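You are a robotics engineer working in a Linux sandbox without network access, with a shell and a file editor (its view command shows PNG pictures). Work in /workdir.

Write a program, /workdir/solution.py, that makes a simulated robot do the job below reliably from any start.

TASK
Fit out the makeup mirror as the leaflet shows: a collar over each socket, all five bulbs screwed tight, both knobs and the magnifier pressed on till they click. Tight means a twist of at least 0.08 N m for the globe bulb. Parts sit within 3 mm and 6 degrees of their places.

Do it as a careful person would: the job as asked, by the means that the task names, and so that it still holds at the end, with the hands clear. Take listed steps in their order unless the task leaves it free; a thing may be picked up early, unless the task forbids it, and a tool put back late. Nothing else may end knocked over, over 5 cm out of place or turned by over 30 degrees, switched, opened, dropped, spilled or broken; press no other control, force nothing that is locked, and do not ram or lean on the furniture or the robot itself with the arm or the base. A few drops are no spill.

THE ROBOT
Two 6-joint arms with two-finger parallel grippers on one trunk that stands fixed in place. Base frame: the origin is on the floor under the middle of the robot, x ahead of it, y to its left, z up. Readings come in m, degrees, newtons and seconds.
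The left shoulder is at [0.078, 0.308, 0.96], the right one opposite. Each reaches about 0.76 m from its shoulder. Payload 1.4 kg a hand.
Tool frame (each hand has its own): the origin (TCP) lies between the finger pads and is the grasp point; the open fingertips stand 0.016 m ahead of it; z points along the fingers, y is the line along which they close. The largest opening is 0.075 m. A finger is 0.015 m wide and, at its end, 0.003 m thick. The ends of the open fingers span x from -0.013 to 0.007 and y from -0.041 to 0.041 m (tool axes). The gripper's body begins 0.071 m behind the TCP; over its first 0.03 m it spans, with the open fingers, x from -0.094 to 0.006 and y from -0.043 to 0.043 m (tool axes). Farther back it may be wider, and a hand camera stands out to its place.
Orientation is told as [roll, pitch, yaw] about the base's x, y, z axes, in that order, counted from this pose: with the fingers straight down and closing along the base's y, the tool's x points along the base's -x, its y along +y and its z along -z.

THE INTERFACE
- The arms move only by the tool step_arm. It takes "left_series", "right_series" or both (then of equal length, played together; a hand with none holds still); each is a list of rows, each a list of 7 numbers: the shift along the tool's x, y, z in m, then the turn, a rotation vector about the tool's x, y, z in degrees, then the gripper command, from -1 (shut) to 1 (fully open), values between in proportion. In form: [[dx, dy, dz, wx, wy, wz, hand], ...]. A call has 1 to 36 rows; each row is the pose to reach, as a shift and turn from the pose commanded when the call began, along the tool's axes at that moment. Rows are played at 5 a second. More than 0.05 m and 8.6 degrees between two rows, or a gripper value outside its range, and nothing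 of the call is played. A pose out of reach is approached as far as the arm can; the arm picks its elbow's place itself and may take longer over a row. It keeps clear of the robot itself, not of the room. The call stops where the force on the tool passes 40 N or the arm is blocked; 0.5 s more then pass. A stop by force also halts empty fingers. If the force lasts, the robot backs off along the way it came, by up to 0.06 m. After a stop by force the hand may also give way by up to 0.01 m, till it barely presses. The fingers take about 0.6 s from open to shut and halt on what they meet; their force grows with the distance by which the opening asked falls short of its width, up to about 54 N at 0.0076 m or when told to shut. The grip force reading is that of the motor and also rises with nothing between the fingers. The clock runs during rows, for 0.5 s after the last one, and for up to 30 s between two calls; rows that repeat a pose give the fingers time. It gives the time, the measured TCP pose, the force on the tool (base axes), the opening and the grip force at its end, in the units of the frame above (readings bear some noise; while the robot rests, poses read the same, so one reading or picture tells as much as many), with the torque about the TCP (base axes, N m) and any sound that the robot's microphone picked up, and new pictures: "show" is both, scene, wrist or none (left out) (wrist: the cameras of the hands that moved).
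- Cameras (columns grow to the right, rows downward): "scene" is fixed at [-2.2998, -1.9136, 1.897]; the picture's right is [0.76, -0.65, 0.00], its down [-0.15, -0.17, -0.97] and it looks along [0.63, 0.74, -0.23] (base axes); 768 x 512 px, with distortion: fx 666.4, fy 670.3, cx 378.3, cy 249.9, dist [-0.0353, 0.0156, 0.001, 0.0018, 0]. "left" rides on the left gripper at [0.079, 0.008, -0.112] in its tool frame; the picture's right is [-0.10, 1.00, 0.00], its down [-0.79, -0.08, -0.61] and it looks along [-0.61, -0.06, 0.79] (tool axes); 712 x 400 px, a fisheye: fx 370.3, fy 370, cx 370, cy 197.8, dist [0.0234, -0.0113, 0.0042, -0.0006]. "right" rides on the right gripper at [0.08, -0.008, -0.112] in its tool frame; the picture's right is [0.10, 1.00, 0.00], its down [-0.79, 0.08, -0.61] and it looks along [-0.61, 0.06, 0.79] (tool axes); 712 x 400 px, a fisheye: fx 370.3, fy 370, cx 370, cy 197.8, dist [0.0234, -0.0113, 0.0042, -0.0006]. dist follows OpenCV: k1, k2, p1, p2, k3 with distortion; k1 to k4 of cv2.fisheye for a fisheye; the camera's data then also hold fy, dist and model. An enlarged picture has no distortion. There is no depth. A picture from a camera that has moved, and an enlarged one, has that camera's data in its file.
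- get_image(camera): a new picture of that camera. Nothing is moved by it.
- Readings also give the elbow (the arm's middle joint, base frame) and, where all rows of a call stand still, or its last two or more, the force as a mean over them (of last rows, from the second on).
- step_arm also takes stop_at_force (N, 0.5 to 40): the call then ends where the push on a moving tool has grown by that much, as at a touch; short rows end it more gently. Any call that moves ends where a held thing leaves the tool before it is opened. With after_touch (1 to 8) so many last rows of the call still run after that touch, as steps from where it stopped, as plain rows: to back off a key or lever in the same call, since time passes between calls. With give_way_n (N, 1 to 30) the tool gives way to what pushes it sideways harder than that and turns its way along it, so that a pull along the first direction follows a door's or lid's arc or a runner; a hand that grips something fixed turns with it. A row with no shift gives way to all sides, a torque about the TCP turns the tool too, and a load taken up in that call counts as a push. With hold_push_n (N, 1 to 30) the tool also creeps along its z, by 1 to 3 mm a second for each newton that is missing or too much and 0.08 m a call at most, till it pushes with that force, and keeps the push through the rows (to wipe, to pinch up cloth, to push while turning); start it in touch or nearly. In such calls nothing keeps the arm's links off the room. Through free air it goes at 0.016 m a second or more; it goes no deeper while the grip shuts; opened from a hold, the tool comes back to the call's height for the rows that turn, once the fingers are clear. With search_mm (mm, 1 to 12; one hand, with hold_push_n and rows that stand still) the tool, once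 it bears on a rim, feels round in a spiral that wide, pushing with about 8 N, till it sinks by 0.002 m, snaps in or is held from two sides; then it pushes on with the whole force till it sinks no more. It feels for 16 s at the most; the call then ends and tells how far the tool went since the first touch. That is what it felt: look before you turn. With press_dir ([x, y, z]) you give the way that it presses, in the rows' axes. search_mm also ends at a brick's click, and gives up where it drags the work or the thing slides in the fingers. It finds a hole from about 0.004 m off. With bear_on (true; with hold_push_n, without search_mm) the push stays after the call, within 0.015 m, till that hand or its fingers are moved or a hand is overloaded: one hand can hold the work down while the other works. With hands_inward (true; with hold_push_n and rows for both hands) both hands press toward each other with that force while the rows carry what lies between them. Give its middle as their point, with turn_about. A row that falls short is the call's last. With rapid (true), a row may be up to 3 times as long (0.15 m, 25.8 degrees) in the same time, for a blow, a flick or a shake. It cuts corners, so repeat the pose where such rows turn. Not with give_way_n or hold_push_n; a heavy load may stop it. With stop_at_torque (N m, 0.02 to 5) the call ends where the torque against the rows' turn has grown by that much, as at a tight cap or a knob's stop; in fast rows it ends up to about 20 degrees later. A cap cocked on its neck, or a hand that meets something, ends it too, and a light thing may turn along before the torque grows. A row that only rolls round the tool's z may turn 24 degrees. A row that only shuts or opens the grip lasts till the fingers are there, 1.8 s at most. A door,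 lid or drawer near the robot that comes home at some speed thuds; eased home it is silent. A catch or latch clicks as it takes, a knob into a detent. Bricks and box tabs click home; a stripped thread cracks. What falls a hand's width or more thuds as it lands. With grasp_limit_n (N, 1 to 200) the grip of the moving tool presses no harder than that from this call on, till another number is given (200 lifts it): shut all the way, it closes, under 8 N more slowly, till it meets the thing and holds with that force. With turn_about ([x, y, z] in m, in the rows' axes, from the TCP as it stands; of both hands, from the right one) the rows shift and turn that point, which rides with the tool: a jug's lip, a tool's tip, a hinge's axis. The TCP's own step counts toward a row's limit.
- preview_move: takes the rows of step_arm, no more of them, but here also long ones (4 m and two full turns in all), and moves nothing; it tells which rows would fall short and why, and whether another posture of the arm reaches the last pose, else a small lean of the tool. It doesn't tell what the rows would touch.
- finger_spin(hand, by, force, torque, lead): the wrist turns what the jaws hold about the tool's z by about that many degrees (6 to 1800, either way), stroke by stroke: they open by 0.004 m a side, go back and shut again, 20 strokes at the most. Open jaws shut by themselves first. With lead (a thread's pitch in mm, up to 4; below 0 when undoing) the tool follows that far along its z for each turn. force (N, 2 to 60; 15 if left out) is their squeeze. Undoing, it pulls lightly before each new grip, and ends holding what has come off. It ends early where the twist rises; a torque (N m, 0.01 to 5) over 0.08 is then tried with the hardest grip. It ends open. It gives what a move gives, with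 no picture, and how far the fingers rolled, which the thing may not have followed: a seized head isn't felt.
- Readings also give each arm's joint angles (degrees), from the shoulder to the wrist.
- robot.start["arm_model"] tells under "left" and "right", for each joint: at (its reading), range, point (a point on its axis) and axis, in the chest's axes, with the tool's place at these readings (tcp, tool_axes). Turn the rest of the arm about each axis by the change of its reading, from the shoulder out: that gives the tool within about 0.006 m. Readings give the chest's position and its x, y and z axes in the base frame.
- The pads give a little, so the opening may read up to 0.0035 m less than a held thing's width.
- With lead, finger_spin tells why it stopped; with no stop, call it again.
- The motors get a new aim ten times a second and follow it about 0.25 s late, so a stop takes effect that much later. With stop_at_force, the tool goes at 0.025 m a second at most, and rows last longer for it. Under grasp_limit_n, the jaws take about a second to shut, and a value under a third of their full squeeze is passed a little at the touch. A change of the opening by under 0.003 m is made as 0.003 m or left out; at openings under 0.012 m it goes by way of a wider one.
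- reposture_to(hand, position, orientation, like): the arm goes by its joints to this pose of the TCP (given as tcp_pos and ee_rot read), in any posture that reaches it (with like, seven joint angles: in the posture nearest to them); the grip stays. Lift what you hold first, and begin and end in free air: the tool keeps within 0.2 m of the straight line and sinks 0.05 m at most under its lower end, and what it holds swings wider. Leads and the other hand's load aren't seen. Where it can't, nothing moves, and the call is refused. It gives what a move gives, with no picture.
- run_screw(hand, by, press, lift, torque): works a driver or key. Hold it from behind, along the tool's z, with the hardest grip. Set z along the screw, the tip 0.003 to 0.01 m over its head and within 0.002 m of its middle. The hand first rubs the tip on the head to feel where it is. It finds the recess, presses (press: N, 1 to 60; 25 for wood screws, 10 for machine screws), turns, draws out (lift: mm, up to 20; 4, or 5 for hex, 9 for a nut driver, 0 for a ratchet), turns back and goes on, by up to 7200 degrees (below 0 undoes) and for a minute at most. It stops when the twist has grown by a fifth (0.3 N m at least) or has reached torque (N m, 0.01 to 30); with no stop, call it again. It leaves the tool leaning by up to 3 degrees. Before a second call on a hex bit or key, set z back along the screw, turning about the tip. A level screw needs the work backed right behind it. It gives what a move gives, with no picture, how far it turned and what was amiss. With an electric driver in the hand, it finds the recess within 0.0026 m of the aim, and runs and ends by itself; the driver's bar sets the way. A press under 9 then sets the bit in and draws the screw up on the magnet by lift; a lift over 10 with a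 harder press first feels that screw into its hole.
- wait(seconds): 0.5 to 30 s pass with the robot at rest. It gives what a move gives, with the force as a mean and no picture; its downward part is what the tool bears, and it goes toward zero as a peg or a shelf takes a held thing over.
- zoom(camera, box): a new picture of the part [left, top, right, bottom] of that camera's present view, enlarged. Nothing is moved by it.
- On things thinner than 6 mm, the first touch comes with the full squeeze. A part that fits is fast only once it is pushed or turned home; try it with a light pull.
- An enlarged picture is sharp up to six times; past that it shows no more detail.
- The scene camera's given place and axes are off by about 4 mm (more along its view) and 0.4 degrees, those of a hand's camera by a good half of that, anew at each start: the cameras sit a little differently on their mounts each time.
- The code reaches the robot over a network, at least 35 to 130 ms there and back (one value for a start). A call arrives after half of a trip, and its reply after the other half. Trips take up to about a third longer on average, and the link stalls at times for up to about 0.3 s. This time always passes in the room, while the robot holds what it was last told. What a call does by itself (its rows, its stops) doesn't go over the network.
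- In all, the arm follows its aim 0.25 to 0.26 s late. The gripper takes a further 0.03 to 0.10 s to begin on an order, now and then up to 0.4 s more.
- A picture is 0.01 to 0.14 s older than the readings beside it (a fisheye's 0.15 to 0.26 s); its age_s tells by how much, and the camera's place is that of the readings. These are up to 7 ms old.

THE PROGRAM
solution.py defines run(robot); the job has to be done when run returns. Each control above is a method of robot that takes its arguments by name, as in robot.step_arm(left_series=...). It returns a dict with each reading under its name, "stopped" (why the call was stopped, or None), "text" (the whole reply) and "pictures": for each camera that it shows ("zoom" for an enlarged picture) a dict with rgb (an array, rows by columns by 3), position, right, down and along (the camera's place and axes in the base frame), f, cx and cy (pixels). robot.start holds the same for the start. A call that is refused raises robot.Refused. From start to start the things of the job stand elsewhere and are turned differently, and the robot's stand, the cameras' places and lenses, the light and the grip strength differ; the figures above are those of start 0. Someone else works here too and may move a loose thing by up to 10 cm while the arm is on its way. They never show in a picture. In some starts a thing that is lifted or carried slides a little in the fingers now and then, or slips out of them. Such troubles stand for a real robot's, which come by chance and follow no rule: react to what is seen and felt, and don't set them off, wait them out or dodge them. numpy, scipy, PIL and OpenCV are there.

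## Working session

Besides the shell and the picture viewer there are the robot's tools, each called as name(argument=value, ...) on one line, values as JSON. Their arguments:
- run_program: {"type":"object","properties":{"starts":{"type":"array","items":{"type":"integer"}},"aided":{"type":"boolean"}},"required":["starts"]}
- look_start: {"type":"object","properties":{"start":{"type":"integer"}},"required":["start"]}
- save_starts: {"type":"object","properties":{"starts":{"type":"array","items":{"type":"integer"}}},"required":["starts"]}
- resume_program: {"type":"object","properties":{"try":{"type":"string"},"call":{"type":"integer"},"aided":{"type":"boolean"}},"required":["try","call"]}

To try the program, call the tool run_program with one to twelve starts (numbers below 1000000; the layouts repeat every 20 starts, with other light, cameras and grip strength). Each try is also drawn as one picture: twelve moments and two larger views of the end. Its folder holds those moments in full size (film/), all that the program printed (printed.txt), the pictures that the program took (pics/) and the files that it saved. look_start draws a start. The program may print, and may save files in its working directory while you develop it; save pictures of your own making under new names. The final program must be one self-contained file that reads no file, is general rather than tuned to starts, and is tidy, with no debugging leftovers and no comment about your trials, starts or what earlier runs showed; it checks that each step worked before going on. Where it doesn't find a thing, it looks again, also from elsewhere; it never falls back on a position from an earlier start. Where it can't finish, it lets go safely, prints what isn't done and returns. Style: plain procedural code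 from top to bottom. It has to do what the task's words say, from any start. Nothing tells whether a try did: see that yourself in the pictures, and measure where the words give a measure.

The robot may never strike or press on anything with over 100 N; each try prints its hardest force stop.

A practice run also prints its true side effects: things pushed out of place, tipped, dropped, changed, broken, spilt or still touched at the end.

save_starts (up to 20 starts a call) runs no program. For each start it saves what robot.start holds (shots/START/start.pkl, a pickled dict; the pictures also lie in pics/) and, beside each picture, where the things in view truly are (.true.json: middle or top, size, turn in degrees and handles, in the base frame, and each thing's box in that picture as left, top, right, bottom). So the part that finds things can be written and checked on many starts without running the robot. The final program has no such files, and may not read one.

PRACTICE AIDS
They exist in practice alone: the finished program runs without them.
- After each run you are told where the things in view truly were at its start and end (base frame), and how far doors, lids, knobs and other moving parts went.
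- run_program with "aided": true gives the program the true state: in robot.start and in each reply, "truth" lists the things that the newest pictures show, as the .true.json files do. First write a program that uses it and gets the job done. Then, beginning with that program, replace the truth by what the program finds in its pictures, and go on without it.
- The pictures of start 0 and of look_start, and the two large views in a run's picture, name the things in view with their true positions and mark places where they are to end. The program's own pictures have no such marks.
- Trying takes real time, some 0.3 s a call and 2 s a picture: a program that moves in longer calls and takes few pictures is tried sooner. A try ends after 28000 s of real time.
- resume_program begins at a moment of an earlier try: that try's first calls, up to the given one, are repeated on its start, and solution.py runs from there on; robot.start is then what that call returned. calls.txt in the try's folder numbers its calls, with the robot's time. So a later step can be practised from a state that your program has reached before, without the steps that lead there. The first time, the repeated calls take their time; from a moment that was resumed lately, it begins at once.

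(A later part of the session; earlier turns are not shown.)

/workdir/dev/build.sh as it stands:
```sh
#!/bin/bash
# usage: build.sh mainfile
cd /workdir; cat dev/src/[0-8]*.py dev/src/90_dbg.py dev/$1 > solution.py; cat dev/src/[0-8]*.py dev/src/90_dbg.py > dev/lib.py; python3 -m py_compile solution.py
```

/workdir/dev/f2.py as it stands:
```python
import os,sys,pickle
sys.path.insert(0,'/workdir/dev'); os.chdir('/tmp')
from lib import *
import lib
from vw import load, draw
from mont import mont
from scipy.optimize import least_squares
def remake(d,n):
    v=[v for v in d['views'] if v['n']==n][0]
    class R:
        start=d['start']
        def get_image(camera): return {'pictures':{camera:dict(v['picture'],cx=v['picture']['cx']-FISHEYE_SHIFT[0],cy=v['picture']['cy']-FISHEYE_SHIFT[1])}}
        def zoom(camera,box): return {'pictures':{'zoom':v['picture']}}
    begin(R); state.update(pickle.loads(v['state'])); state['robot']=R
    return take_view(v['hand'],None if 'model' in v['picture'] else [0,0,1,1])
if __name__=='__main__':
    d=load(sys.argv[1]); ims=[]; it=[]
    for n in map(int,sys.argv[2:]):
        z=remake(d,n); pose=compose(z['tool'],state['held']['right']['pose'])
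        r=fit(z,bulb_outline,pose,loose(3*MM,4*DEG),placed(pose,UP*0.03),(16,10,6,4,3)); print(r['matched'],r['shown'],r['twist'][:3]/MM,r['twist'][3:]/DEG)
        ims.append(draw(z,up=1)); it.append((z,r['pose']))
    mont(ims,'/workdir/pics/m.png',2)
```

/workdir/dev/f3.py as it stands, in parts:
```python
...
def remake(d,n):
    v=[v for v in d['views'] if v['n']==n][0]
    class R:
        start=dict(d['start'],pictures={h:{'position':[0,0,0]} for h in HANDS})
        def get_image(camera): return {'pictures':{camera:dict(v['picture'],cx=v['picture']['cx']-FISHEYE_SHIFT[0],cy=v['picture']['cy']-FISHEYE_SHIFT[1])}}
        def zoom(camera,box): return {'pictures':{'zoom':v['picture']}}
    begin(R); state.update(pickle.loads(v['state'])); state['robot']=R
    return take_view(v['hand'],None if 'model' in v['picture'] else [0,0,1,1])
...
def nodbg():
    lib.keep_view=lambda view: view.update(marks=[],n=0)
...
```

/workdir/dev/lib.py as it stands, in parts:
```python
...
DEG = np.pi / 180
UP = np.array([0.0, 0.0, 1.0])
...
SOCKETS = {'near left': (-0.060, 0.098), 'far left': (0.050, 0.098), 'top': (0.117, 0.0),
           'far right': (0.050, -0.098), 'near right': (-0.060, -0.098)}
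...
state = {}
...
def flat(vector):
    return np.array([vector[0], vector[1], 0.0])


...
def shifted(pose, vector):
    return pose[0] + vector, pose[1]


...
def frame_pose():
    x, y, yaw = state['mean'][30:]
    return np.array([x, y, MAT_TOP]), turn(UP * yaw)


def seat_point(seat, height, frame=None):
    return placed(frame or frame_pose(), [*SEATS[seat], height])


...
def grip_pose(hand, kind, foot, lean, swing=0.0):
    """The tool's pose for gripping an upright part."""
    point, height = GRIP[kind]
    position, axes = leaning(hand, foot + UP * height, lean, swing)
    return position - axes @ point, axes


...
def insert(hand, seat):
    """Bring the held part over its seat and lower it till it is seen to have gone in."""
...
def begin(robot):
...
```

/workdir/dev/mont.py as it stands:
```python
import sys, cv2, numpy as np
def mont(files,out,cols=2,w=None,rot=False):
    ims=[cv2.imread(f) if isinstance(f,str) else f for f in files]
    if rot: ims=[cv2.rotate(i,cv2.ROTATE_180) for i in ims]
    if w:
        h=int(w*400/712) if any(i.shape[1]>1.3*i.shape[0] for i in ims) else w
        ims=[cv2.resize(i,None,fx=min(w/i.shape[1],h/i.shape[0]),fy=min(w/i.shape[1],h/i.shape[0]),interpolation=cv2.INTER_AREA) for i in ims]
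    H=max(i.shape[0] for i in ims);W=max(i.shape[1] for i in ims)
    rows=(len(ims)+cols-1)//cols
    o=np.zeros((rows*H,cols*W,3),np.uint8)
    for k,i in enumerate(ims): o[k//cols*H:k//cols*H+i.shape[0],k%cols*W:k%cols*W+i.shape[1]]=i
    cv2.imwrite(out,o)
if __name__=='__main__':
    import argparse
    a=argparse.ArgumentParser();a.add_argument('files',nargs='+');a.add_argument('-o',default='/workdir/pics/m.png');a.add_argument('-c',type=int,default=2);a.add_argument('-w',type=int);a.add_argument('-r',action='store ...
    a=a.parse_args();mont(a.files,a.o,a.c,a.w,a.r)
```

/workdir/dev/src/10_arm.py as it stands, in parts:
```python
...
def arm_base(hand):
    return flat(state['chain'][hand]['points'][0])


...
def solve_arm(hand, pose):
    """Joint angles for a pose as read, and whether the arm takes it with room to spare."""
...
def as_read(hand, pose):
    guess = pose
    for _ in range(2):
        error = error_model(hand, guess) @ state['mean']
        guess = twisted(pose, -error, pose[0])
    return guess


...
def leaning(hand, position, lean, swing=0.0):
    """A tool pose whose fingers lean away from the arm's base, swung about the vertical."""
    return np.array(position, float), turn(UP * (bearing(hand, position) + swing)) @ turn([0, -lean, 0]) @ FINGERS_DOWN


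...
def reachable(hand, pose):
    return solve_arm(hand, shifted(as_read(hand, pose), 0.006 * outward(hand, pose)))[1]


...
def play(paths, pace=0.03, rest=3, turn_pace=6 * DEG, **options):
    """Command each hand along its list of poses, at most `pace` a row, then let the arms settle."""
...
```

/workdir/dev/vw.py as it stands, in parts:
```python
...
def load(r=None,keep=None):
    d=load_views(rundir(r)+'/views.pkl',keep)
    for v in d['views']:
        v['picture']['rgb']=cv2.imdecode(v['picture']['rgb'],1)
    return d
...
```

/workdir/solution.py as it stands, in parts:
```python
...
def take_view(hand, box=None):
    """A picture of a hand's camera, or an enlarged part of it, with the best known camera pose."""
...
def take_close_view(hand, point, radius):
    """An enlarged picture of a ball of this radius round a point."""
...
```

run_program(starts=[5,8,9,10,11,12,13,14,15,16], aided=true)

```text
start 5: the program ran to its end; ended at 1949 s after 1069 calls; force stops 0; side effects: none; picture: runs/024_start5/film.png
truly, at the start (base frame, m): makeup mirror frame middle [0.64, -0.01, 0.769], turned -90.0 degrees; bulb collar middle [0.475, 0.17, 0.755], turned -90.0 degrees; bulb collar middle [0.475, 0.24, 0.755], turned -90.0 degrees; bulb collar middle [0.545, 0.24, 0.755], turned -90.0 degrees; bulb collar middle [0.475, 0.31, 0.755], turned -90.0 degrees; bulb collar middle [0.545, 0.17, 0.755], turned -90.0 degrees; globe bulb middle [0.478, -0.196, 0.784], turned -90.0 degrees; globe bulb middle [0.478, -0.26, 0.784], turned -90.0 degrees; globe bulb middle [0.478, -0.324, 0.784], turned -90.0 degrees; globe bulb middle [0.542, -0.228, 0.784], turned -90.0 degrees; globe bulb middle [0.542, -0.292, 0.784], turned -90.0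 degrees; dimmer knob middle [0.475, -0.395, 0.757], turned -90.0 degrees; dimmer knob middle [0.535, -0.395, 0.757], turned -90.0 degrees; round magnifier middle [0.55, 0.32, 0.757], turned -90.0 degrees; blue felt board middle [0.615, -0.01, 0.744], turned -90.0 degrees; bulb holder middle [0.51, -0.26, 0.758], turned -90.0 degrees
truly, at the end (base frame, m): makeup mirror frame middle [0.646, -0.011, 0.769], turned -92.0 degrees; bulb collar middle [0.762, -0.014, 0.781], turned -108.0 degrees; bulb collar middle [0.693, -0.11, 0.781], turned -126.0 degrees; bulb collar middle [0.588, 0.089, 0.781], turned -118.0 degrees; bulb collar middle [0.698, 0.086, 0.781], turned -119.0 degrees; bulb collar middle [0.583, -0.107, 0.781], turned -127.0 degrees; globe bulb middle [0.699, 0.085, 0.806], turned -64.0 degrees; globe bulb middle [0.763, -0.014, 0.806], turned -67.0 degrees; globe bulb middle [0.693, -0.11, 0.806], turned -65.0 degrees; globe bulb middle [0.583, -0.107, 0.806], turned -77.0 degrees; globe bulb middle [0.589, 0.089, 0.806], turned -49.0 degrees; dimmer knob middle [0.527, 0.032, 0.783], turned -39.0 degrees; dimmer knob middle [0.525, -0.047, 0.783], turned -49.0 degrees; round magnifier middle [0.593, -0.039, 0.784], turned -132.0 degrees; bulb holder middle [0.503, -0.261, 0.758], turned -90.0 degrees

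start 8: the program ran to its end; ended at 1977 s after 1039 calls; force stops 0; side effects: none; picture: runs/024_start8/film.png
truly, at the start (base frame, m): makeup mirror frame middle [0.64, -0.01, 0.769], turned -90.0 degrees; bulb collar middle [0.475, 0.17, 0.755], turned -90.0 degrees; bulb collar middle [0.475, 0.24, 0.755], turned -90.0 degrees; bulb collar middle [0.545, 0.24, 0.755], turned -90.0 degrees; bulb collar middle [0.475, 0.31, 0.755], turned -90.0 degrees; bulb collar middle [0.545, 0.17, 0.755], turned -90.0 degrees; globe bulb middle [0.478, -0.196, 0.784], turned -90.0 degrees; globe bulb middle [0.478, -0.26, 0.784], turned -90.0 degrees; globe bulb middle [0.478, -0.324, 0.784], turned -90.0 degrees; globe bulb middle [0.542, -0.228, 0.784], turned -90.0 degrees; globe bulb middle [0.542, -0.292, 0.784], turned -90.0 degrees; dimmer knob middle [0.475, -0.395, 0.757], turned -90.0 degrees; dimmer knob middle [0.535, -0.395, 0.757], turned -90.0 degrees; round magnifier middle [0.55, 0.32, 0.757], turned -90.0 degrees; bulb holder middle [0.51, -0.26, 0.758], turned -90.0 degrees
truly, at the end (base frame, m): makeup mirror frame middle [0.643, -0.013, 0.769], turned -91.0 degrees; bulb collar middle [0.759, -0.015, 0.781], turned -105.0 degrees; bulb collar middle [0.69, -0.112, 0.781], turned -125.0 degrees; bulb collar middle [0.585, 0.086, 0.781], turned -110.0 degrees; bulb collar middle [0.694, 0.084, 0.781], turned -119.0 degrees; bulb collar middle [0.58, -0.109, 0.781], turned -127.0 degrees; globe bulb middle [0.695, 0.084, 0.806], turned -63.0 degrees; globe bulb middle [0.76, -0.016, 0.806], turned -65.0 degrees; globe bulb middle [0.69, -0.112, 0.806], turned -63.0 degrees; globe bulb middle [0.58, -0.11, 0.806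], turned -73.0 degrees; globe bulb middle [0.585, 0.086, 0.806], turned -48.0 degrees; dimmer knob middle [0.523, 0.029, 0.783], turned -37.0 degrees; dimmer knob middle [0.522, -0.05, 0.783], turned -46.0 degrees; round magnifier middle [0.59, -0.042, 0.784], turned -131.0 degrees; bulb holder middle [0.5, -0.262, 0.758], turned -90.0 degrees

start 9: the program ran to its end; ended at 1953 s after 1046 calls; force stops 0; side effects: none; picture: runs/024_start9/film.png
truly, at the start (base frame, m): makeup mirror frame middle [0.64, -0.01, 0.769], turned -90.0 degrees; bulb collar middle [0.475, 0.17, 0.755], turned -90.0 degrees; bulb collar middle [0.475, 0.24, 0.755], turned -90.0 degrees; bulb collar middle [0.545, 0.24, 0.755], turned -90.0 degrees; bulb collar middle [0.475, 0.31, 0.755], turned -90.0 degrees; bulb collar middle [0.545, 0.17, 0.755], turned -90.0 degrees; globe bulb middle [0.478, -0.196, 0.784], turned -90.0 degrees; globe bulb middle [0.478, -0.26, 0.784], turned -90.0 degrees; globe bulb middle [0.478, -0.324, 0.784], turned -90.0 degrees; globe bulb middle [0.542, -0.228, 0.784], turned -90.0 degrees; globe bulb middle [0.542, -0.292, 0.784], turned -90.0 degrees; dimmer knob middle [0.475, -0.395, 0.757], turned -90.0 degrees; dimmer knob middle [0.535, -0.395, 0.757], turned -90.0 degrees; round magnifier middle [0.55, 0.32, 0.757], turned -90.0 degrees; bulb holder middle [0.51, -0.26, 0.758], turned -90.0 degrees
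truly, at the end (base frame, m): makeup mirror frame middle [0.642, -0.015, 0.769], turned -93.0 degrees; bulb collar middle [0.759, -0.02, 0.781], turned -109.0 degrees; bulb collar middle [0.687, -0.115, 0.781], turned -128.0 degrees; bulb collar middle [0.587, 0.086, 0.781], turned -119.0 degrees; bulb collar middle [0.696, 0.081, 0.781], turned -121.0 degrees; bulb collar middle [0.577, -0.11, 0.781], turned -128.0 degrees; globe bulb middle [0.697, 0.081, 0.806], turned -66.0 degrees; globe bulb middle [0.759, -0.02, 0.806], turned -69.0 degrees; globe bulb middle [0.688, -0.115, 0.806], turned -66.0 degrees; globe bulb middle [0.578, -0.11, 0.806], turned -77.0 degrees; globe bulb middle [0.587, 0.086, 0.806], turned -49.0 degrees; dimmer knob middle [0.524, 0.031, 0.783], turned -40.0 degrees; dimmer knob middle [0.521, -0.049, 0.783], turned -50.0 degrees; round magnifier middle [0.589, -0.042, 0.784], turned -133.0 degrees; bulb holder middle [0.498, -0.262, 0.758], turned -90.0 degrees

start 10: the program ran to its end; ended at 1870 s after 1028 calls; force stops 0; side effects: none; picture: runs/024_start10/film.png
truly, at the start (base frame, m): makeup mirror frame middle [0.64, -0.01, 0.769], turned -90.0 degrees; bulb collar middle [0.475, 0.17, 0.755], turned -90.0 degrees; bulb collar middle [0.475, 0.24, 0.755], turned -90.0 degrees; bulb collar middle [0.545, 0.24, 0.755], turned -90.0 degrees; bulb collar middle [0.475, 0.31, 0.755], turned -90.0 degrees; bulb collar middle [0.545, 0.17, 0.755], turned -90.0 degrees; globe bulb middle [0.478, -0.196, 0.784], turned -90.0 degrees; globe bulb middle [0.478, -0.26, 0.784], turned -90.0 degrees; globe bulb middle [0.478, -0.324, 0.784], turned -90.0 degrees; globe bulb middle [0.542, -0.228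, 0.784], turned -90.0 degrees; globe bulb middle [0.542, -0.292, 0.784], turned -90.0 degrees; dimmer knob middle [0.475, -0.395, 0.757], turned -90.0 degrees; dimmer knob middle [0.535, -0.395, 0.757], turned -90.0 degrees; round magnifier middle [0.55, 0.32, 0.757], turned -90.0 degrees; bulb holder middle [0.51, -0.26, 0.758], turned -90.0 degrees; blue felt board middle [0.615, -0.01, 0.744], turned -90.0 degrees
truly, at the end (base frame, m): makeup mirror frame middle [0.641, -0.013, 0.769], turned -93.0 degrees; bulb collar middle [0.758, -0.019, 0.781], turned -107.0 degrees; bulb collar middle [0.687, -0.114, 0.781], turned -127.0 degrees; bulb collar middle [0.586, 0.087, 0.781], turned -119.0 degrees; bulb collar middle [0.695, 0.082, 0.781], turned -121.0 degrees; bulb collar middle [0.576, -0.108, 0.781], turned -129.0 degrees; globe bulb middle [0.696, 0.082, 0.806], turned -66.0 degrees; globe bulb middle [0.758, -0.019, 0.806], turned -67.0 degrees; globe bulb middle [0.686, -0.114, 0.806], turned -66.0 degrees; globe bulb middle [0.576, -0.108, 0.806], turned -74.0 degrees; globe bulb middle [0.586, 0.087, 0.806], turned -47.0 degrees; dimmer knob middle [0.523, 0.032, 0.783], turned -39.0 degrees; dimmer knob middle [0.519, -0.048, 0.783], turned -47.0 degrees; round magnifier middle [0.588, -0.041, 0.784], turned -134.0 degrees; bulb holder middle [0.503, -0.262, 0.758], turned -90.0 degrees

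start 11: the program ran to its end; ended at 2017 s after 1049 calls; force stops 0; side effects: none; picture: runs/024_start11/film.png
truly, at the start (base frame, m): makeup mirror frame middle [0.64, -0.01, 0.769], turned -90.0 degrees; bulb collar middle [0.475, 0.17, 0.755], turned -90.0 degrees; bulb collar middle [0.475, 0.24, 0.755], turned -90.0 degrees; bulb collar middle [0.545, 0.24, 0.755], turned -90.0 degrees; bulb collar middle [0.475, 0.31, 0.755], turned -90.0 degrees; bulb collar middle [0.545, 0.17, 0.755], turned -90.0 degrees; globe bulb middle [0.478, -0.196, 0.784], turned -90.0 degrees; globe bulb middle [0.478, -0.26, 0.784], turned -90.0 degrees; globe bulb middle [0.478, -0.324, 0.784], turned -90.0 degrees; globe bulb middle [0.542, -0.228, 0.784], turned -90.0 degrees; globe bulb middle [0.542, -0.292, 0.784], turned -90.0 degrees; dimmer knob middle [0.475, -0.395, 0.757], turned -90.0 degrees; dimmer knob middle [0.535, -0.395, 0.757], turned -90.0 degrees; round magnifier middle [0.55, 0.32, 0.757], turned -90.0 degrees; bulb holder middle [0.51, -0.26, 0.758], turned -90.0 degrees
truly, at the end (base frame, m): makeup mirror frame middle [0.641, -0.017, 0.769], turned -93.0 degrees; bulb collar middle [0.758, -0.023, 0.781], turned -106.0 degrees; bulb collar middle [0.686, -0.118, 0.781], turned -127.0 degrees; bulb collar middle [0.586, 0.084, 0.781], turned -118.0 degrees; bulb collar middle [0.696, 0.078, 0.781], turned -120.0 degrees; bulb collar middle [0.576, -0.111, 0.781], turned -128.0 degrees; globe bulb middle [0.697, 0.078, 0.806], turned -64.0 degrees; globe bulb middle [0.758, -0.023, 0.806], turned -67.0 degrees; globe bulb middle [0.686, -0.117, 0.806], turned -64.0 degrees; globe bulb middle [0.576, -0.111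, 0.806], turned -73.0 degrees; globe bulb middle [0.587, 0.084, 0.806], turned -47.0 degrees; dimmer knob middle [0.524, 0.03, 0.783], turned -38.0 degrees; dimmer knob middle [0.519, -0.05, 0.783], turned -48.0 degrees; round magnifier middle [0.588, -0.044, 0.784], turned -133.0 degrees; bulb holder middle [0.501, -0.261, 0.758], turned -90.0 degrees

start 12: the program ran to its end; ended at 2003 s after 1065 calls; force stops 0; side effects: none; picture: runs/024_start12/film.png
truly, at the start (base frame, m): makeup mirror frame middle [0.647, -0.029, 0.769], turned -91.0 degrees; bulb collar middle [0.485, 0.154, 0.755], turned -91.0 degrees; bulb collar middle [0.487, 0.224, 0.755], turned -91.0 degrees; bulb collar middle [0.557, 0.223, 0.755], turned -91.0 degrees; bulb collar middle [0.488, 0.294, 0.755], turned -91.0 degrees; bulb collar middle [0.555, 0.153, 0.755], turned -91.0 degrees; globe bulb middle [0.481, -0.212, 0.784], turned -91.0 degrees; globe bulb middle [0.479, -0.276, 0.784], turned -91.0 degrees; globe bulb middle [0.478, -0.339, 0.784], turned -91.0 degrees; globe bulb middle [0.544, -0.245, 0.784], turned -91.0 degrees; globe bulb middle [0.543, -0.309, 0.784], turned -91.0 degrees; dimmer knob middle [0.474, -0.41, 0.757], turned -91.0 degrees; dimmer knob middle [0.534, -0.412, 0.757], turned -91.0 degrees; round magnifier middle [0.563, 0.303, 0.757], turned -91.0 degrees
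truly, at the end (base frame, m): makeup mirror frame middle [0.651, -0.025, 0.769], turned -90.0 degrees; bulb collar middle [0.768, -0.025, 0.781], turned -103.0 degrees; bulb collar middle [0.7, -0.124, 0.781], turned -122.0 degrees; bulb collar middle [0.591, 0.073, 0.781], turned -113.0 degrees; bulb collar middle [0.701, 0.073, 0.781], turned -116.0 degrees; bulb collar middle [0.59, -0.122, 0.781], turned -124.0 degrees; globe bulb middle [0.702, 0.073, 0.806], turned -62.0 degrees; globe bulb middle [0.768, -0.026, 0.806], turned -66.0 degrees; globe bulb middle [0.701, -0.123, 0.806], turned -62.0 degrees; globe bulb middle [0.592, 0.073, 0.806], turned -53.0 degrees; globe bulb middle [0.591, -0.123, 0.806], turned -65.0 degrees; dimmer knob middle [0.531, 0.016, 0.783], turned -36.0 degrees; dimmer knob middle [0.531, -0.064, 0.783], turned -46.0 degrees; round magnifier middle [0.599, -0.055, 0.784], turned -122.0 degrees; bulb holder middle [0.502, -0.277, 0.758], turned -91.0 degrees

start 13: the program ran to its end; ended at 1968 s after 1067 calls; force stops 0; side effects: none; picture: runs/024_start13/film.png
truly, at the start (base frame, m): makeup mirror frame middle [0.64, -0.01, 0.769], turned -90.0 degrees; bulb collar middle [0.475, 0.17, 0.755], turned -90.0 degrees; bulb collar middle [0.475, 0.24, 0.755], turned -90.0 degrees; bulb collar middle [0.545, 0.24, 0.755], turned -90.0 degrees; bulb collar middle [0.475, 0.31, 0.755], turned -90.0 degrees; bulb collar middle [0.545, 0.17, 0.755], turned -90.0 degrees; globe bulb middle [0.478, -0.196, 0.784], turned -90.0 degrees; globe bulb middle [0.478, -0.26, 0.784], turned -90.0 degrees; globe bulb middle [0.478, -0.324, 0.784], turned -90.0 degrees; globe bulb middle [0.542, -0.228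, 0.784], turned -90.0 degrees; globe bulb middle [0.542, -0.292, 0.784], turned -90.0 degrees; dimmer knob middle [0.475, -0.395, 0.757], turned -90.0 degrees; dimmer knob middle [0.535, -0.395, 0.757], turned -90.0 degrees; round magnifier middle [0.55, 0.32, 0.757], turned -90.0 degrees; bulb holder middle [0.51, -0.26, 0.758], turned -90.0 degrees
truly, at the end (base frame, m): makeup mirror frame middle [0.645, -0.015, 0.769], turned -92.0 degrees; bulb collar middle [0.761, -0.019, 0.781], turned -106.0 degrees; bulb collar middle [0.69, -0.114, 0.781], turned -127.0 degrees; bulb collar middle [0.588, 0.086, 0.781], turned -118.0 degrees; bulb collar middle [0.698, 0.081, 0.781], turned -120.0 degrees; bulb collar middle [0.58, -0.11, 0.781], turned -128.0 degrees; globe bulb middle [0.699, 0.081, 0.806], turned -64.0 degrees; globe bulb middle [0.761, -0.02, 0.806], turned -67.0 degrees; globe bulb middle [0.69, -0.115, 0.806], turned -63.0 degrees; globe bulb middle [0.581, -0.11, 0.806], turned -74.0 degrees; globe bulb middle [0.589, 0.086, 0.806], turned -48.0 degrees; dimmer knob middle [0.526, 0.03, 0.783], turned -39.0 degrees; dimmer knob middle [0.523, -0.05, 0.783], turned -48.0 degrees; round magnifier middle [0.591, -0.043, 0.784], turned -132.0 degrees; bulb holder middle [0.5, -0.262, 0.758], turned -90.0 degrees

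start 14: the program ran to its end; ended at 1922 s after 1056 calls; force stops 0; side effects: none; picture: runs/024_start14/film.png
truly, at the start (base frame, m): makeup mirror frame middle [0.64, -0.01, 0.769], turned -90.0 degrees; bulb collar middle [0.475, 0.17, 0.755], turned -90.0 degrees; bulb collar middle [0.475, 0.24, 0.755], turned -90.0 degrees; bulb collar middle [0.545, 0.24, 0.755], turned -90.0 degrees; bulb collar middle [0.475, 0.31, 0.755], turned -90.0 degrees; bulb collar middle [0.545, 0.17, 0.755], turned -90.0 degrees; globe bulb middle [0.478, -0.196, 0.784], turned -90.0 degrees; globe bulb middle [0.478, -0.26, 0.784], turned -90.0 degrees; globe bulb middle [0.478, -0.324, 0.784], turned -90.0 degrees; globe bulb middle [0.542, -0.228, 0.784], turned -90.0 degrees; globe bulb middle [0.542, -0.292, 0.784], turned -90.0 degrees; dimmer knob middle [0.475, -0.395, 0.757], turned -90.0 degrees; dimmer knob middle [0.535, -0.395, 0.757], turned -90.0 degrees; round magnifier middle [0.55, 0.32, 0.757], turned -90.0 degrees; bulb holder middle [0.51, -0.26, 0.758], turned -90.0 degrees
truly, at the end (base frame, m): makeup mirror frame middle [0.64, -0.014, 0.769], turned -92.0 degrees; bulb collar middle [0.757, -0.017, 0.781], turned -106.0 degrees; bulb collar middle [0.687, -0.114, 0.781], turned -126.0 degrees; bulb collar middle [0.583, 0.086, 0.781], turned -118.0 degrees; bulb collar middle [0.692, 0.083, 0.781], turned -120.0 degrees; bulb collar middle [0.577, -0.11, 0.781], turned -128.0 degrees; globe bulb middle [0.693, 0.083, 0.806], turned -64.0 degrees; globe bulb middle [0.757, -0.017, 0.806], turned -66.0 degrees; globe bulb middle [0.687, -0.113, 0.806], turned -63.0 degrees; globe bulb middle [0.577, -0.11, 0.806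], turned -74.0 degrees; globe bulb middle [0.583, 0.086, 0.806], turned -46.0 degrees; dimmer knob middle [0.521, 0.029, 0.783], turned -38.0 degrees; dimmer knob middle [0.519, -0.051, 0.783], turned -47.0 degrees; round magnifier middle [0.587, -0.042, 0.784], turned -133.0 degrees; bulb holder middle [0.501, -0.261, 0.758], turned -90.0 degrees; red t-shirt middle [0.703, 0.564, 0.784], its own corners (two of the hem, then the upper outer ends) [[0.71, 0.47, 0.743], [0.684, 0.574, 0.742], [0.831, 0.483, 0.752], [0.643, 0.495, 0.741]], the middle of its top edge [0.734, 0.674, 0.745], 12% lying open

start 15: the program ran to its end; ended at 1955 s after 1079 calls; force stops 0; side effects: none; picture: runs/024_start15/film.png
truly, at the start (base frame, m): makeup mirror frame middle [0.64, -0.01, 0.769], turned -90.0 degrees; bulb collar middle [0.475, 0.17, 0.755], turned -90.0 degrees; bulb collar middle [0.475, 0.24, 0.755], turned -90.0 degrees; bulb collar middle [0.545, 0.24, 0.755], turned -90.0 degrees; bulb collar middle [0.475, 0.31, 0.755], turned -90.0 degrees; bulb collar middle [0.545, 0.17, 0.755], turned -90.0 degrees; globe bulb middle [0.478, -0.196, 0.784], turned -90.0 degrees; globe bulb middle [0.478, -0.26, 0.784], turned -90.0 degrees; globe bulb middle [0.478, -0.324, 0.784], turned -90.0 degrees; globe bulb middle [0.542, -0.228, 0.784], turned -90.0 degrees; globe bulb middle [0.542, -0.292, 0.784], turned -90.0 degrees; dimmer knob middle [0.475, -0.395, 0.757], turned -90.0 degrees; dimmer knob middle [0.535, -0.395, 0.757], turned -90.0 degrees; round magnifier middle [0.55, 0.32, 0.757], turned -90.0 degrees; bulb holder middle [0.51, -0.26, 0.758], turned -90.0 degrees
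truly, at the end (base frame, m): makeup mirror frame middle [0.643, -0.017, 0.769], turned -94.0 degrees; bulb collar middle [0.759, -0.026, 0.781], turned -109.0 degrees; bulb collar middle [0.685, -0.118, 0.781], turned -129.0 degrees; bulb collar middle [0.59, 0.085, 0.781], turned -112.0 degrees; bulb collar middle [0.699, 0.076, 0.781], turned -122.0 degrees; bulb collar middle [0.576, -0.11, 0.781], turned -129.0 degrees; globe bulb middle [0.7, 0.077, 0.806], turned -67.0 degrees; globe bulb middle [0.76, -0.026, 0.806], turned -70.0 degrees; globe bulb middle [0.686, -0.119, 0.806], turned -66.0 degrees; globe bulb middle [0.576, -0.111, 0.806], turned -76.0 degrees; globe bulb middle [0.59, 0.085, 0.806], turned -49.0 degrees; dimmer knob middle [0.526, 0.031, 0.783], turned -41.0 degrees; dimmer knob middle [0.52, -0.049, 0.783], turned -50.0 degrees; round magnifier middle [0.589, -0.044, 0.784], turned -135.0 degrees; bulb holder middle [0.502, -0.261, 0.758], turned -91.0 degrees

start 16: the program ran to its end; ended at 2054 s after 1081 calls; force stops 0; side effects: none; picture: runs/024_start16/film.png
truly, at the start (base frame, m): makeup mirror frame middle [0.64, -0.01, 0.769], turned -90.0 degrees; bulb collar middle [0.475, 0.17, 0.755], turned -90.0 degrees; bulb collar middle [0.475, 0.24, 0.755], turned -90.0 degrees; bulb collar middle [0.545, 0.24, 0.755], turned -90.0 degrees; bulb collar middle [0.475, 0.31, 0.755], turned -90.0 degrees; bulb collar middle [0.545, 0.17, 0.755], turned -90.0 degrees; globe bulb middle [0.478, -0.196, 0.784], turned -90.0 degrees; globe bulb middle [0.478, -0.26, 0.784], turned -90.0 degrees; globe bulb middle [0.478, -0.324, 0.784], turned -90.0 degrees; globe bulb middle [0.542, -0.228,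 0.784], turned -90.0 degrees; globe bulb middle [0.542, -0.292, 0.784], turned -90.0 degrees; dimmer knob middle [0.475, -0.395, 0.757], turned -90.0 degrees; dimmer knob middle [0.535, -0.395, 0.757], turned -90.0 degrees; round magnifier middle [0.55, 0.32, 0.757], turned -90.0 degrees; bulb holder middle [0.51, -0.26, 0.758], turned -90.0 degrees
truly, at the end (base frame, m): makeup mirror frame middle [0.644, -0.017, 0.769], turned -93.0 degrees; bulb collar middle [0.761, -0.023, 0.781], turned -107.0 degrees; bulb collar middle [0.689, -0.118, 0.781], turned -128.0 degrees; bulb collar middle [0.59, 0.084, 0.781], turned -119.0 degrees; bulb collar middle [0.699, 0.078, 0.781], turned -121.0 degrees; bulb collar middle [0.579, -0.111, 0.781], turned -128.0 degrees; globe bulb middle [0.7, 0.078, 0.806], turned -65.0 degrees; globe bulb middle [0.761, -0.024, 0.806], turned -70.0 degrees; globe bulb middle [0.689, -0.118, 0.806], turned -67.0 degrees; globe bulb middle [0.579, -0.111, 0.806], turned -76.0 degrees; globe bulb middle [0.59, 0.084, 0.806], turned -49.0 degrees; dimmer knob middle [0.527, 0.03, 0.783], turned -40.0 degrees; dimmer knob middle [0.522, -0.05, 0.783], turned -54.0 degrees; round magnifier middle [0.591, -0.044, 0.784], turned -133.0 degrees; bulb holder middle [0.501, -0.261, 0.758], turned -91.0 degrees
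```

```bash
cd /workdir; sort -k2 -n /tmp/mem.log | tail -2; for s in 5 8 9 10 11 12 13 14 15 16; do echo "== $s: $(grep -c '====' runs/024_start$s/dbg.txt) $(grep -c ' miss ' runs/024_start$s/dbg.txt) $(grep 'ALL DONE' runs/024_start$s/dbg.txt)"; grep -E "MISHAP|NOT SEATED|LOST|!!" runs/024_start$s/dbg.txt | grep -vE "heard: snap'\]|torque grew" | cut -c1-260; done
```

```text
== 5: 13 67 1949.4 ALL DONE cpu 69.99
== 8: 13 52 1977.3 ALL DONE cpu 65.2
== 9: 14 54 1952.7 ALL DONE cpu 66.16
 317.6 MISHAP the collar is not where it was seen
== 10: 13 53 1869.5 ALL DONE cpu 66.44
== 11: 13 59 2016.5 ALL DONE cpu 69.07
== 12: 14 63 2002.8 ALL DONE cpu 68.71
  85.7 MISHAP the magnifier is not where it was seen
== 13: 13 76 1968.0 ALL DONE cpu 71.14
== 14: 13 69 1922.1 ALL DONE cpu 71.6
== 15: 13 71 1954.5 ALL DONE cpu 70.84
== 16: 15 64 2053.6 ALL DONE cpu 75.65
 233.6 MISHAP the knob is not seen between the fingers
 251.6 MISHAP the knob is not where it was seensort: cannot read: /tmp/mem.log: No such file or directory
```

```bash
cd /workdir; ls pics | head -60; ls runs | head -12; ls runs/002*/pics runs/003*/pics | head -50
```

```text
a.png
b.png
c.png
m.png
m1.png
m2.png
002_start1
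003_start0
004_start0
005_start1
006_start1
007_start1
008_start0
008_start3
008_start4
009_start0
010_start0
011_start1ls: cannot access 'runs/002*/pics': No such file or directory
ls: cannot access 'runs/003*/pics': No such file or directory
```

```bash
cd /workdir; cat > dev/m_leaf.py <<'EOF'
def run(robot):
    begin(robot)
    from PIL import Image
    travel_goal = leaning('left', [0.52, 0.2, 0.93], 50 * DEG, 10 * DEG)
    play({'left': [as_read('left', travel_goal)]})
    r = robot.get_image(camera='left'); Image.fromarray(r['pictures']['left']['rgb']).rotate(180).save('w.png')
    travel_goal = leaning('left', [0.42, 0.12, 0.95], 35 * DEG, 25 * DEG)
    play({'left': [as_read('left', travel_goal)]})
    r = robot.get_image(camera='left'); Image.fromarray(r['pictures']['left']['rgb']).rotate(180).save('w2.png')
    r = robot.get_image(camera='scene'); Image.fromarray(r['pictures']['scene']['rgb']).save('s.png')
EOF
ls runs/0*/ -d | head -20; find runs -name "*zoom*" | head -5; ls runs/024_start5/pics | head; ls runs/024_start5/pics | wc -l; du -sh runs; python3 dev/vw.py 1 2 4 5 6 7 8 9 -r 024_start8 -c 3 -w 560 -n
```

```text
runs/002_start1/
runs/003_start0/
runs/004_start0/
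runs/005_start1/
runs/006_start1/
runs/007_start1/
runs/008_start0/
runs/008_start3/
runs/008_start4/
runs/009_start0/
runs/010_start0/
runs/011_start1/
runs/012_start1/
runs/013_start1/
runs/014_start1/
runs/015_start1/
runs/016_start1/
runs/017_start1/
runs/018_start1/
runs/019_start1/
runs/024_start5/pics/624_zoom.json
runs/024_start5/pics/944_zoom.png
runs/024_start5/pics/258_zoom.png
runs/024_start5/pics/651_zoom.png
runs/024_start5/pics/534_zoom.png
000_left.json
000_left.png
000_right.json
000_right.png
000_scene.json
000_scene.png
002_left.json
002_left.png
003_zoom.json
003_zoom.png
532
5.2G	runs
```

View /workdir/pics/m.png

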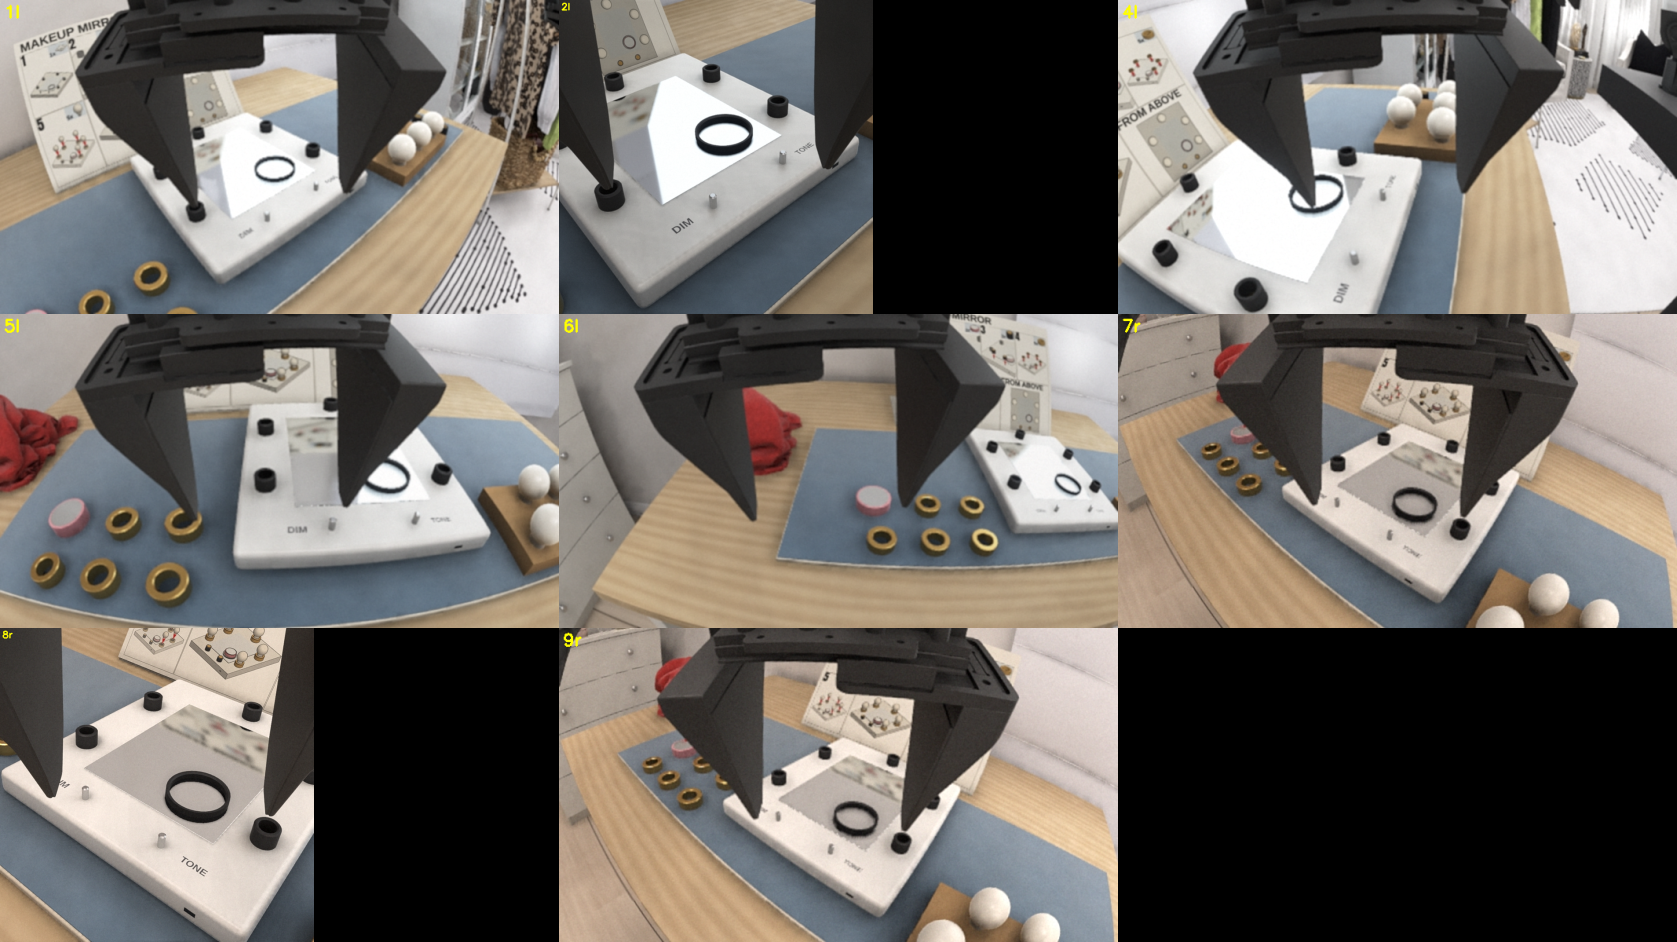

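```bash
cd /workdir; cp solution.py dev/sol_024.py; cat > dev/m_leaf.py <<'EOF'
def run(robot):
    begin(robot)
    from PIL import Image
    play({'left': [as_read('left', leaning('left', [0.45, 0.2, 1.05], 30 * DEG)), as_read('left', leaning('left', [0.62, 0.06, 1.02], 60 * DEG, 20 * DEG))]})
    v = take_view('left'); Image.fromarray(v['picture']['rgb']).rotate(180).save('w.png')
    v = take_close_view('left', np.array([0.86, -0.01, 0.85]), 0.16); Image.fromarray(v['picture']['rgb']).rotate(180).save('z.png')
EOF
dev/build.sh m_leaf.py
```

```text
(no output)
```

run_program(starts=[3], aided=true)

```text
start 3: the program ran to its end; ended at 5 s after 3 calls; force stops 0; side effects: none; picture: runs/025_start3/film.png
truly, at the start (base frame, m): makeup mirror frame middle [0.64, -0.01, 0.769], turned -90.0 degrees; bulb collar middle [0.475, 0.17, 0.755], turned -90.0 degrees; bulb collar middle [0.475, 0.24, 0.755], turned -90.0 degrees; bulb collar middle [0.545, 0.24, 0.755], turned -90.0 degrees; bulb collar middle [0.475, 0.31, 0.755], turned -90.0 degrees; bulb collar middle [0.545, 0.17, 0.755], turned -90.0 degrees; globe bulb middle [0.478, -0.196, 0.784], turned -90.0 degrees; globe bulb middle [0.478, -0.26, 0.784], turned -90.0 degrees; globe bulb middle [0.478, -0.324, 0.784], turned -90.0 degrees; globe bulb middle [0.542, -0.228, 0.784], turned -90.0 degrees; globe bulb middle [0.542, -0.292, 0.784], turned -90.0 degrees; dimmer knob middle [0.475, -0.395, 0.757], turned -90.0 degrees; dimmer knob middle [0.535, -0.395, 0.757], turned -90.0 degrees; round magnifier middle [0.55, 0.32, 0.757], turned -90.0 degrees; bulb holder middle [0.51, -0.26, 0.758], turned -90.0 degrees
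truly, at the end (base frame, m): makeup mirror frame middle [0.64, -0.01, 0.769], turned -90.0 degrees; bulb collar middle [0.475, 0.17, 0.755], turned -90.0 degrees; bulb collar middle [0.475, 0.24, 0.755], turned -90.0 degrees; bulb collar middle [0.545, 0.24, 0.755], turned -90.0 degrees; bulb collar middle [0.475, 0.31, 0.755], turned -90.0 degrees; bulb collar middle [0.545, 0.17, 0.755], turned -90.0 degrees; globe bulb middle [0.478, -0.196, 0.784], turned -90.0 degrees; globe bulb middle [0.478, -0.26, 0.784], turned -90.0 degrees; globe bulb middle [0.478, -0.324, 0.784], turned -90.0 degrees; globe bulb middle [0.542, -0.228, 0.784], turned -90.0 degrees; globe bulb middle [0.542, -0.292, 0.784], turned -90.0 degrees; dimmer knob middle [0.475, -0.395, 0.757], turned -90.0 degrees; dimmer knob middle [0.535, -0.395, 0.757], turned -90.0 degrees; round magnifier middle [0.55, 0.32, 0.757], turned -90.0 degrees; blue felt board middle [0.615, -0.01, 0.744], turned -90.0 degrees; leaflet middle [0.931, -0.01, 0.873], turned -97.0 degrees
```

```bash
cd /workdir; python3 -c "
from PIL import Image
a=Image.open('runs/025_start3/w.png');b=Image.open('runs/025_start3/z.png');print(a.size,b.size)
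m=Image.new('RGB',(a.width+b.width*3//2,b.height*3//2));m.paste(a,(0,0));m.paste(b.resize((b.width*3//2,b.height*3//2),Image.LANCZOS),(a.width,0));m.save('pics/m.png')"
```

```text
(712, 400) (712, 712)
```

View /workdir/pics/m.png

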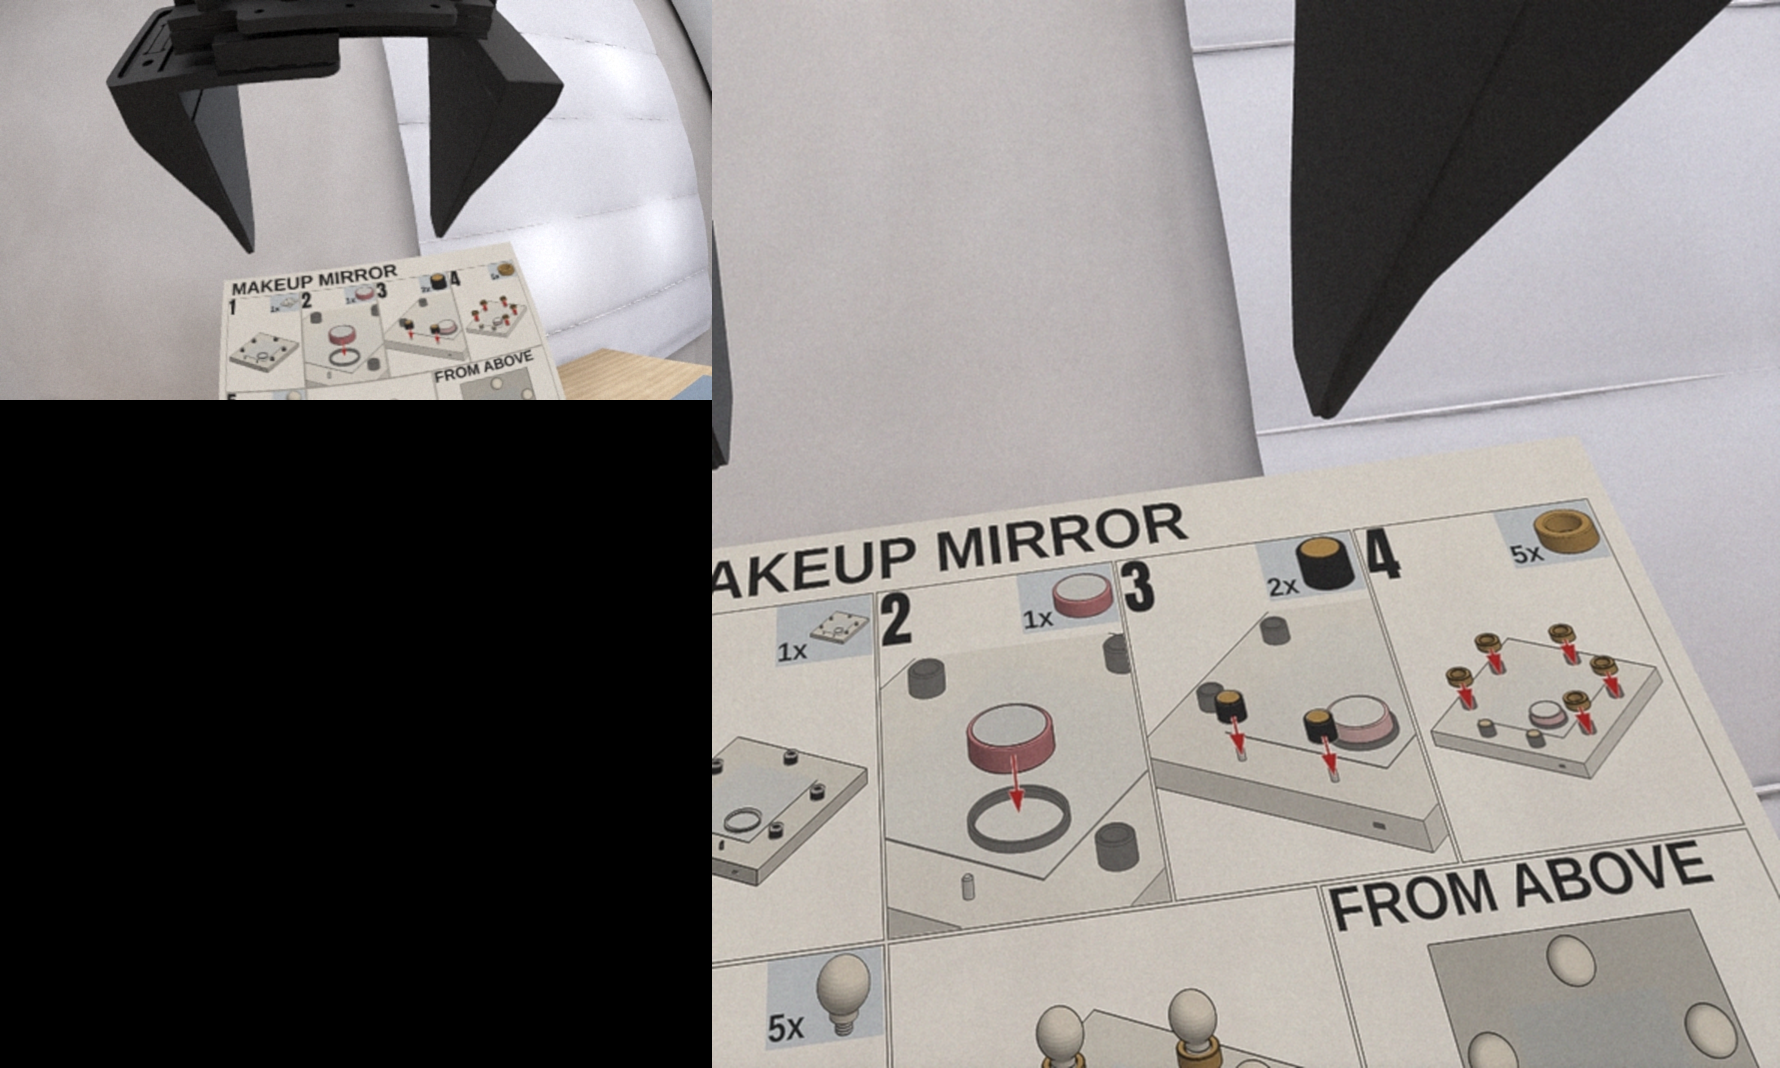

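```bash
cd /workdir; dev/build.sh m_full.py; cat > /tmp/k.py <<'EOF'
import sys; sys.path.insert(0,'/workdir/dev')
from f3 import *
nodbg()
d=load('024_start8',[200]); remake(d,200)
print(frame_pose()[0], arm_base('right'))
state['mean'][:30]=0
for lean in (-35,-30,-25,-20,-15,-10,0,10,20,30):
    ok=[]
    for r in np.arange(0.2,0.7,0.01):
        p=leaning('right',arm_base('right')+[r,0,0.77],lean*DEG)
        if reachable('right',p) and reachable('right',shifted(p,UP*0.04)): ok.append(r)
    print(lean, (round(min(ok),2),round(max(ok),2)) if ok else None)
for seat in SOCKETS:
    print(seat, round(np.linalg.norm(flat(seat_point(seat,0))-arm_base('right')),3), [ (l, int(solve_arm('right',grip_pose('right','bulb',seat_point(seat,0.045),l*DEG))[0][3]/DEG)) for l in range(20,75,5) if reachable('right',grip_pose('right','bulb',seat_point(seat,0.045),l*DEG))])
EOF
python3 /tmp/k.py; grep -n "====  bulb" -A4 runs/024_start8/dbg.txt | head -12 | cut -c1-150;  grep -n "====  bulb" -B6 runs/024_start8/dbg.txt | head -8 | cut -c1-150
```

```text
641: 484.7 ====  bulb top
642- 484.7 plan bulb top right [0.4701 -0.2656 0.7551] lean 35 swing 0 room 8.2
643- 488.8       . l [0.3303 0.3613 0.9450] err [-1.694 -1.849 -0.559] rot [-1.2 -15.7 19.1] F [0.900 -1.000 -0.200] T [0.010 -0.030 0.080] w 52.1 g 0
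644- 490.5       . r [0.3404 -0.3558 0.9544] err [-1.6 0.4 5.3] rot [4.7 -17.2 -15.5] F [-1.100 0.500 -1.500] T [-0.050 -0.040 -0.020] w 55.8 g 0 q [-
645- 493.1       . r [0.4716 -0.2584 0.8586] err [-3.3 1.5 -4.3] rot [6.5 -35.8 0.2] F [-1.600 -0.200 -0.100] T [0.000 -0.020 -0.040] w 55.8 g 0 q [3.
--
854: 776.4 ====  bulb far left
855- 776.4 plan bulb far left right [0.4708 -0.2016 0.7551] lean 35 swing 0 room 19.6
856- 778.1       . r [0.5818 -0.0174 0.8879] err [0.7 1.1 9.2] rot [3.1 -38.8 61.0] F [-2.000 -0.500 0.600] T [-0.020 -0.030 -0.030] w 55.4 g 0 q [23.
857- 781.3       . r [0.4763 -0.1949 0.8660] err [1.7 0.8 3.3] rot [5.8 -36.7 10.0] F [-0.500 0.800 1.700] T [0.010 0.030 0.030] w 55.4 g 0 q [12.2 18
858- 784.0       . r [0.4753 -0.1956 0.8445] err [0.582 0.078 1.840] rot [5.7 -36.4 10.1] F [-0.500 -0.400 1.000] T [-0.010 0.000 0.040] w 55.4 g 0 q 
--
635- 484.7       . l [0.4007 0.0812 0.8232] err [-1.219 0.717 -1.476] rot [-2.1 -30.3 -26.0] F [0.000 -0.200 -1.900] T [-0.040 -0.030 -0.010] w 52.1 g
636- 484.7 view 125 left  call 298
637- 484.7 frame fit left 0.002 303 343
638- 484.7   twist [0.409 0.198 1.640] [-0.073 0.225 -0.016] offset [-0.379 -0.192 -1.549] frame [0.4605 -0.0208] -0.3867
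639- 484.7 view 126 left zoom call 299
640- 484.7 seated collar near left 80 80 0.73 -0.03 z 25.31 tilt [-0.052 -0.115] T ([0.407, 0.083, 0.781], 0, -109.0)
641: 484.7 ====  bulb top
--Traceback (most recent call last):
  File "/tmp/k.py", line 4, in <module>
    d=load('024_start8',[200]); remake(d,200)
                                ~~~~~~^^^^^^^
  File "/workdir/dev/f3.py", line 15, in remake
    return take_view(v['hand'],None if 'model' in v['picture'] else [0,0,1,1])
  File "/workdir/dev/lib.py", line 365, in take_view
    picture = call('get_image', camera=hand)['pictures'][hand]
              ~~~~^^^^^^^^^^^^^^^^^^^^^^^^^^
  File "/workdir/dev/lib.py", line 261, in call
    state['clicks'] += 'snap' in reply['text'] or 'click' in reply['text']
                                 ~~~~~^^^^^^^^
KeyError: 'text'
```

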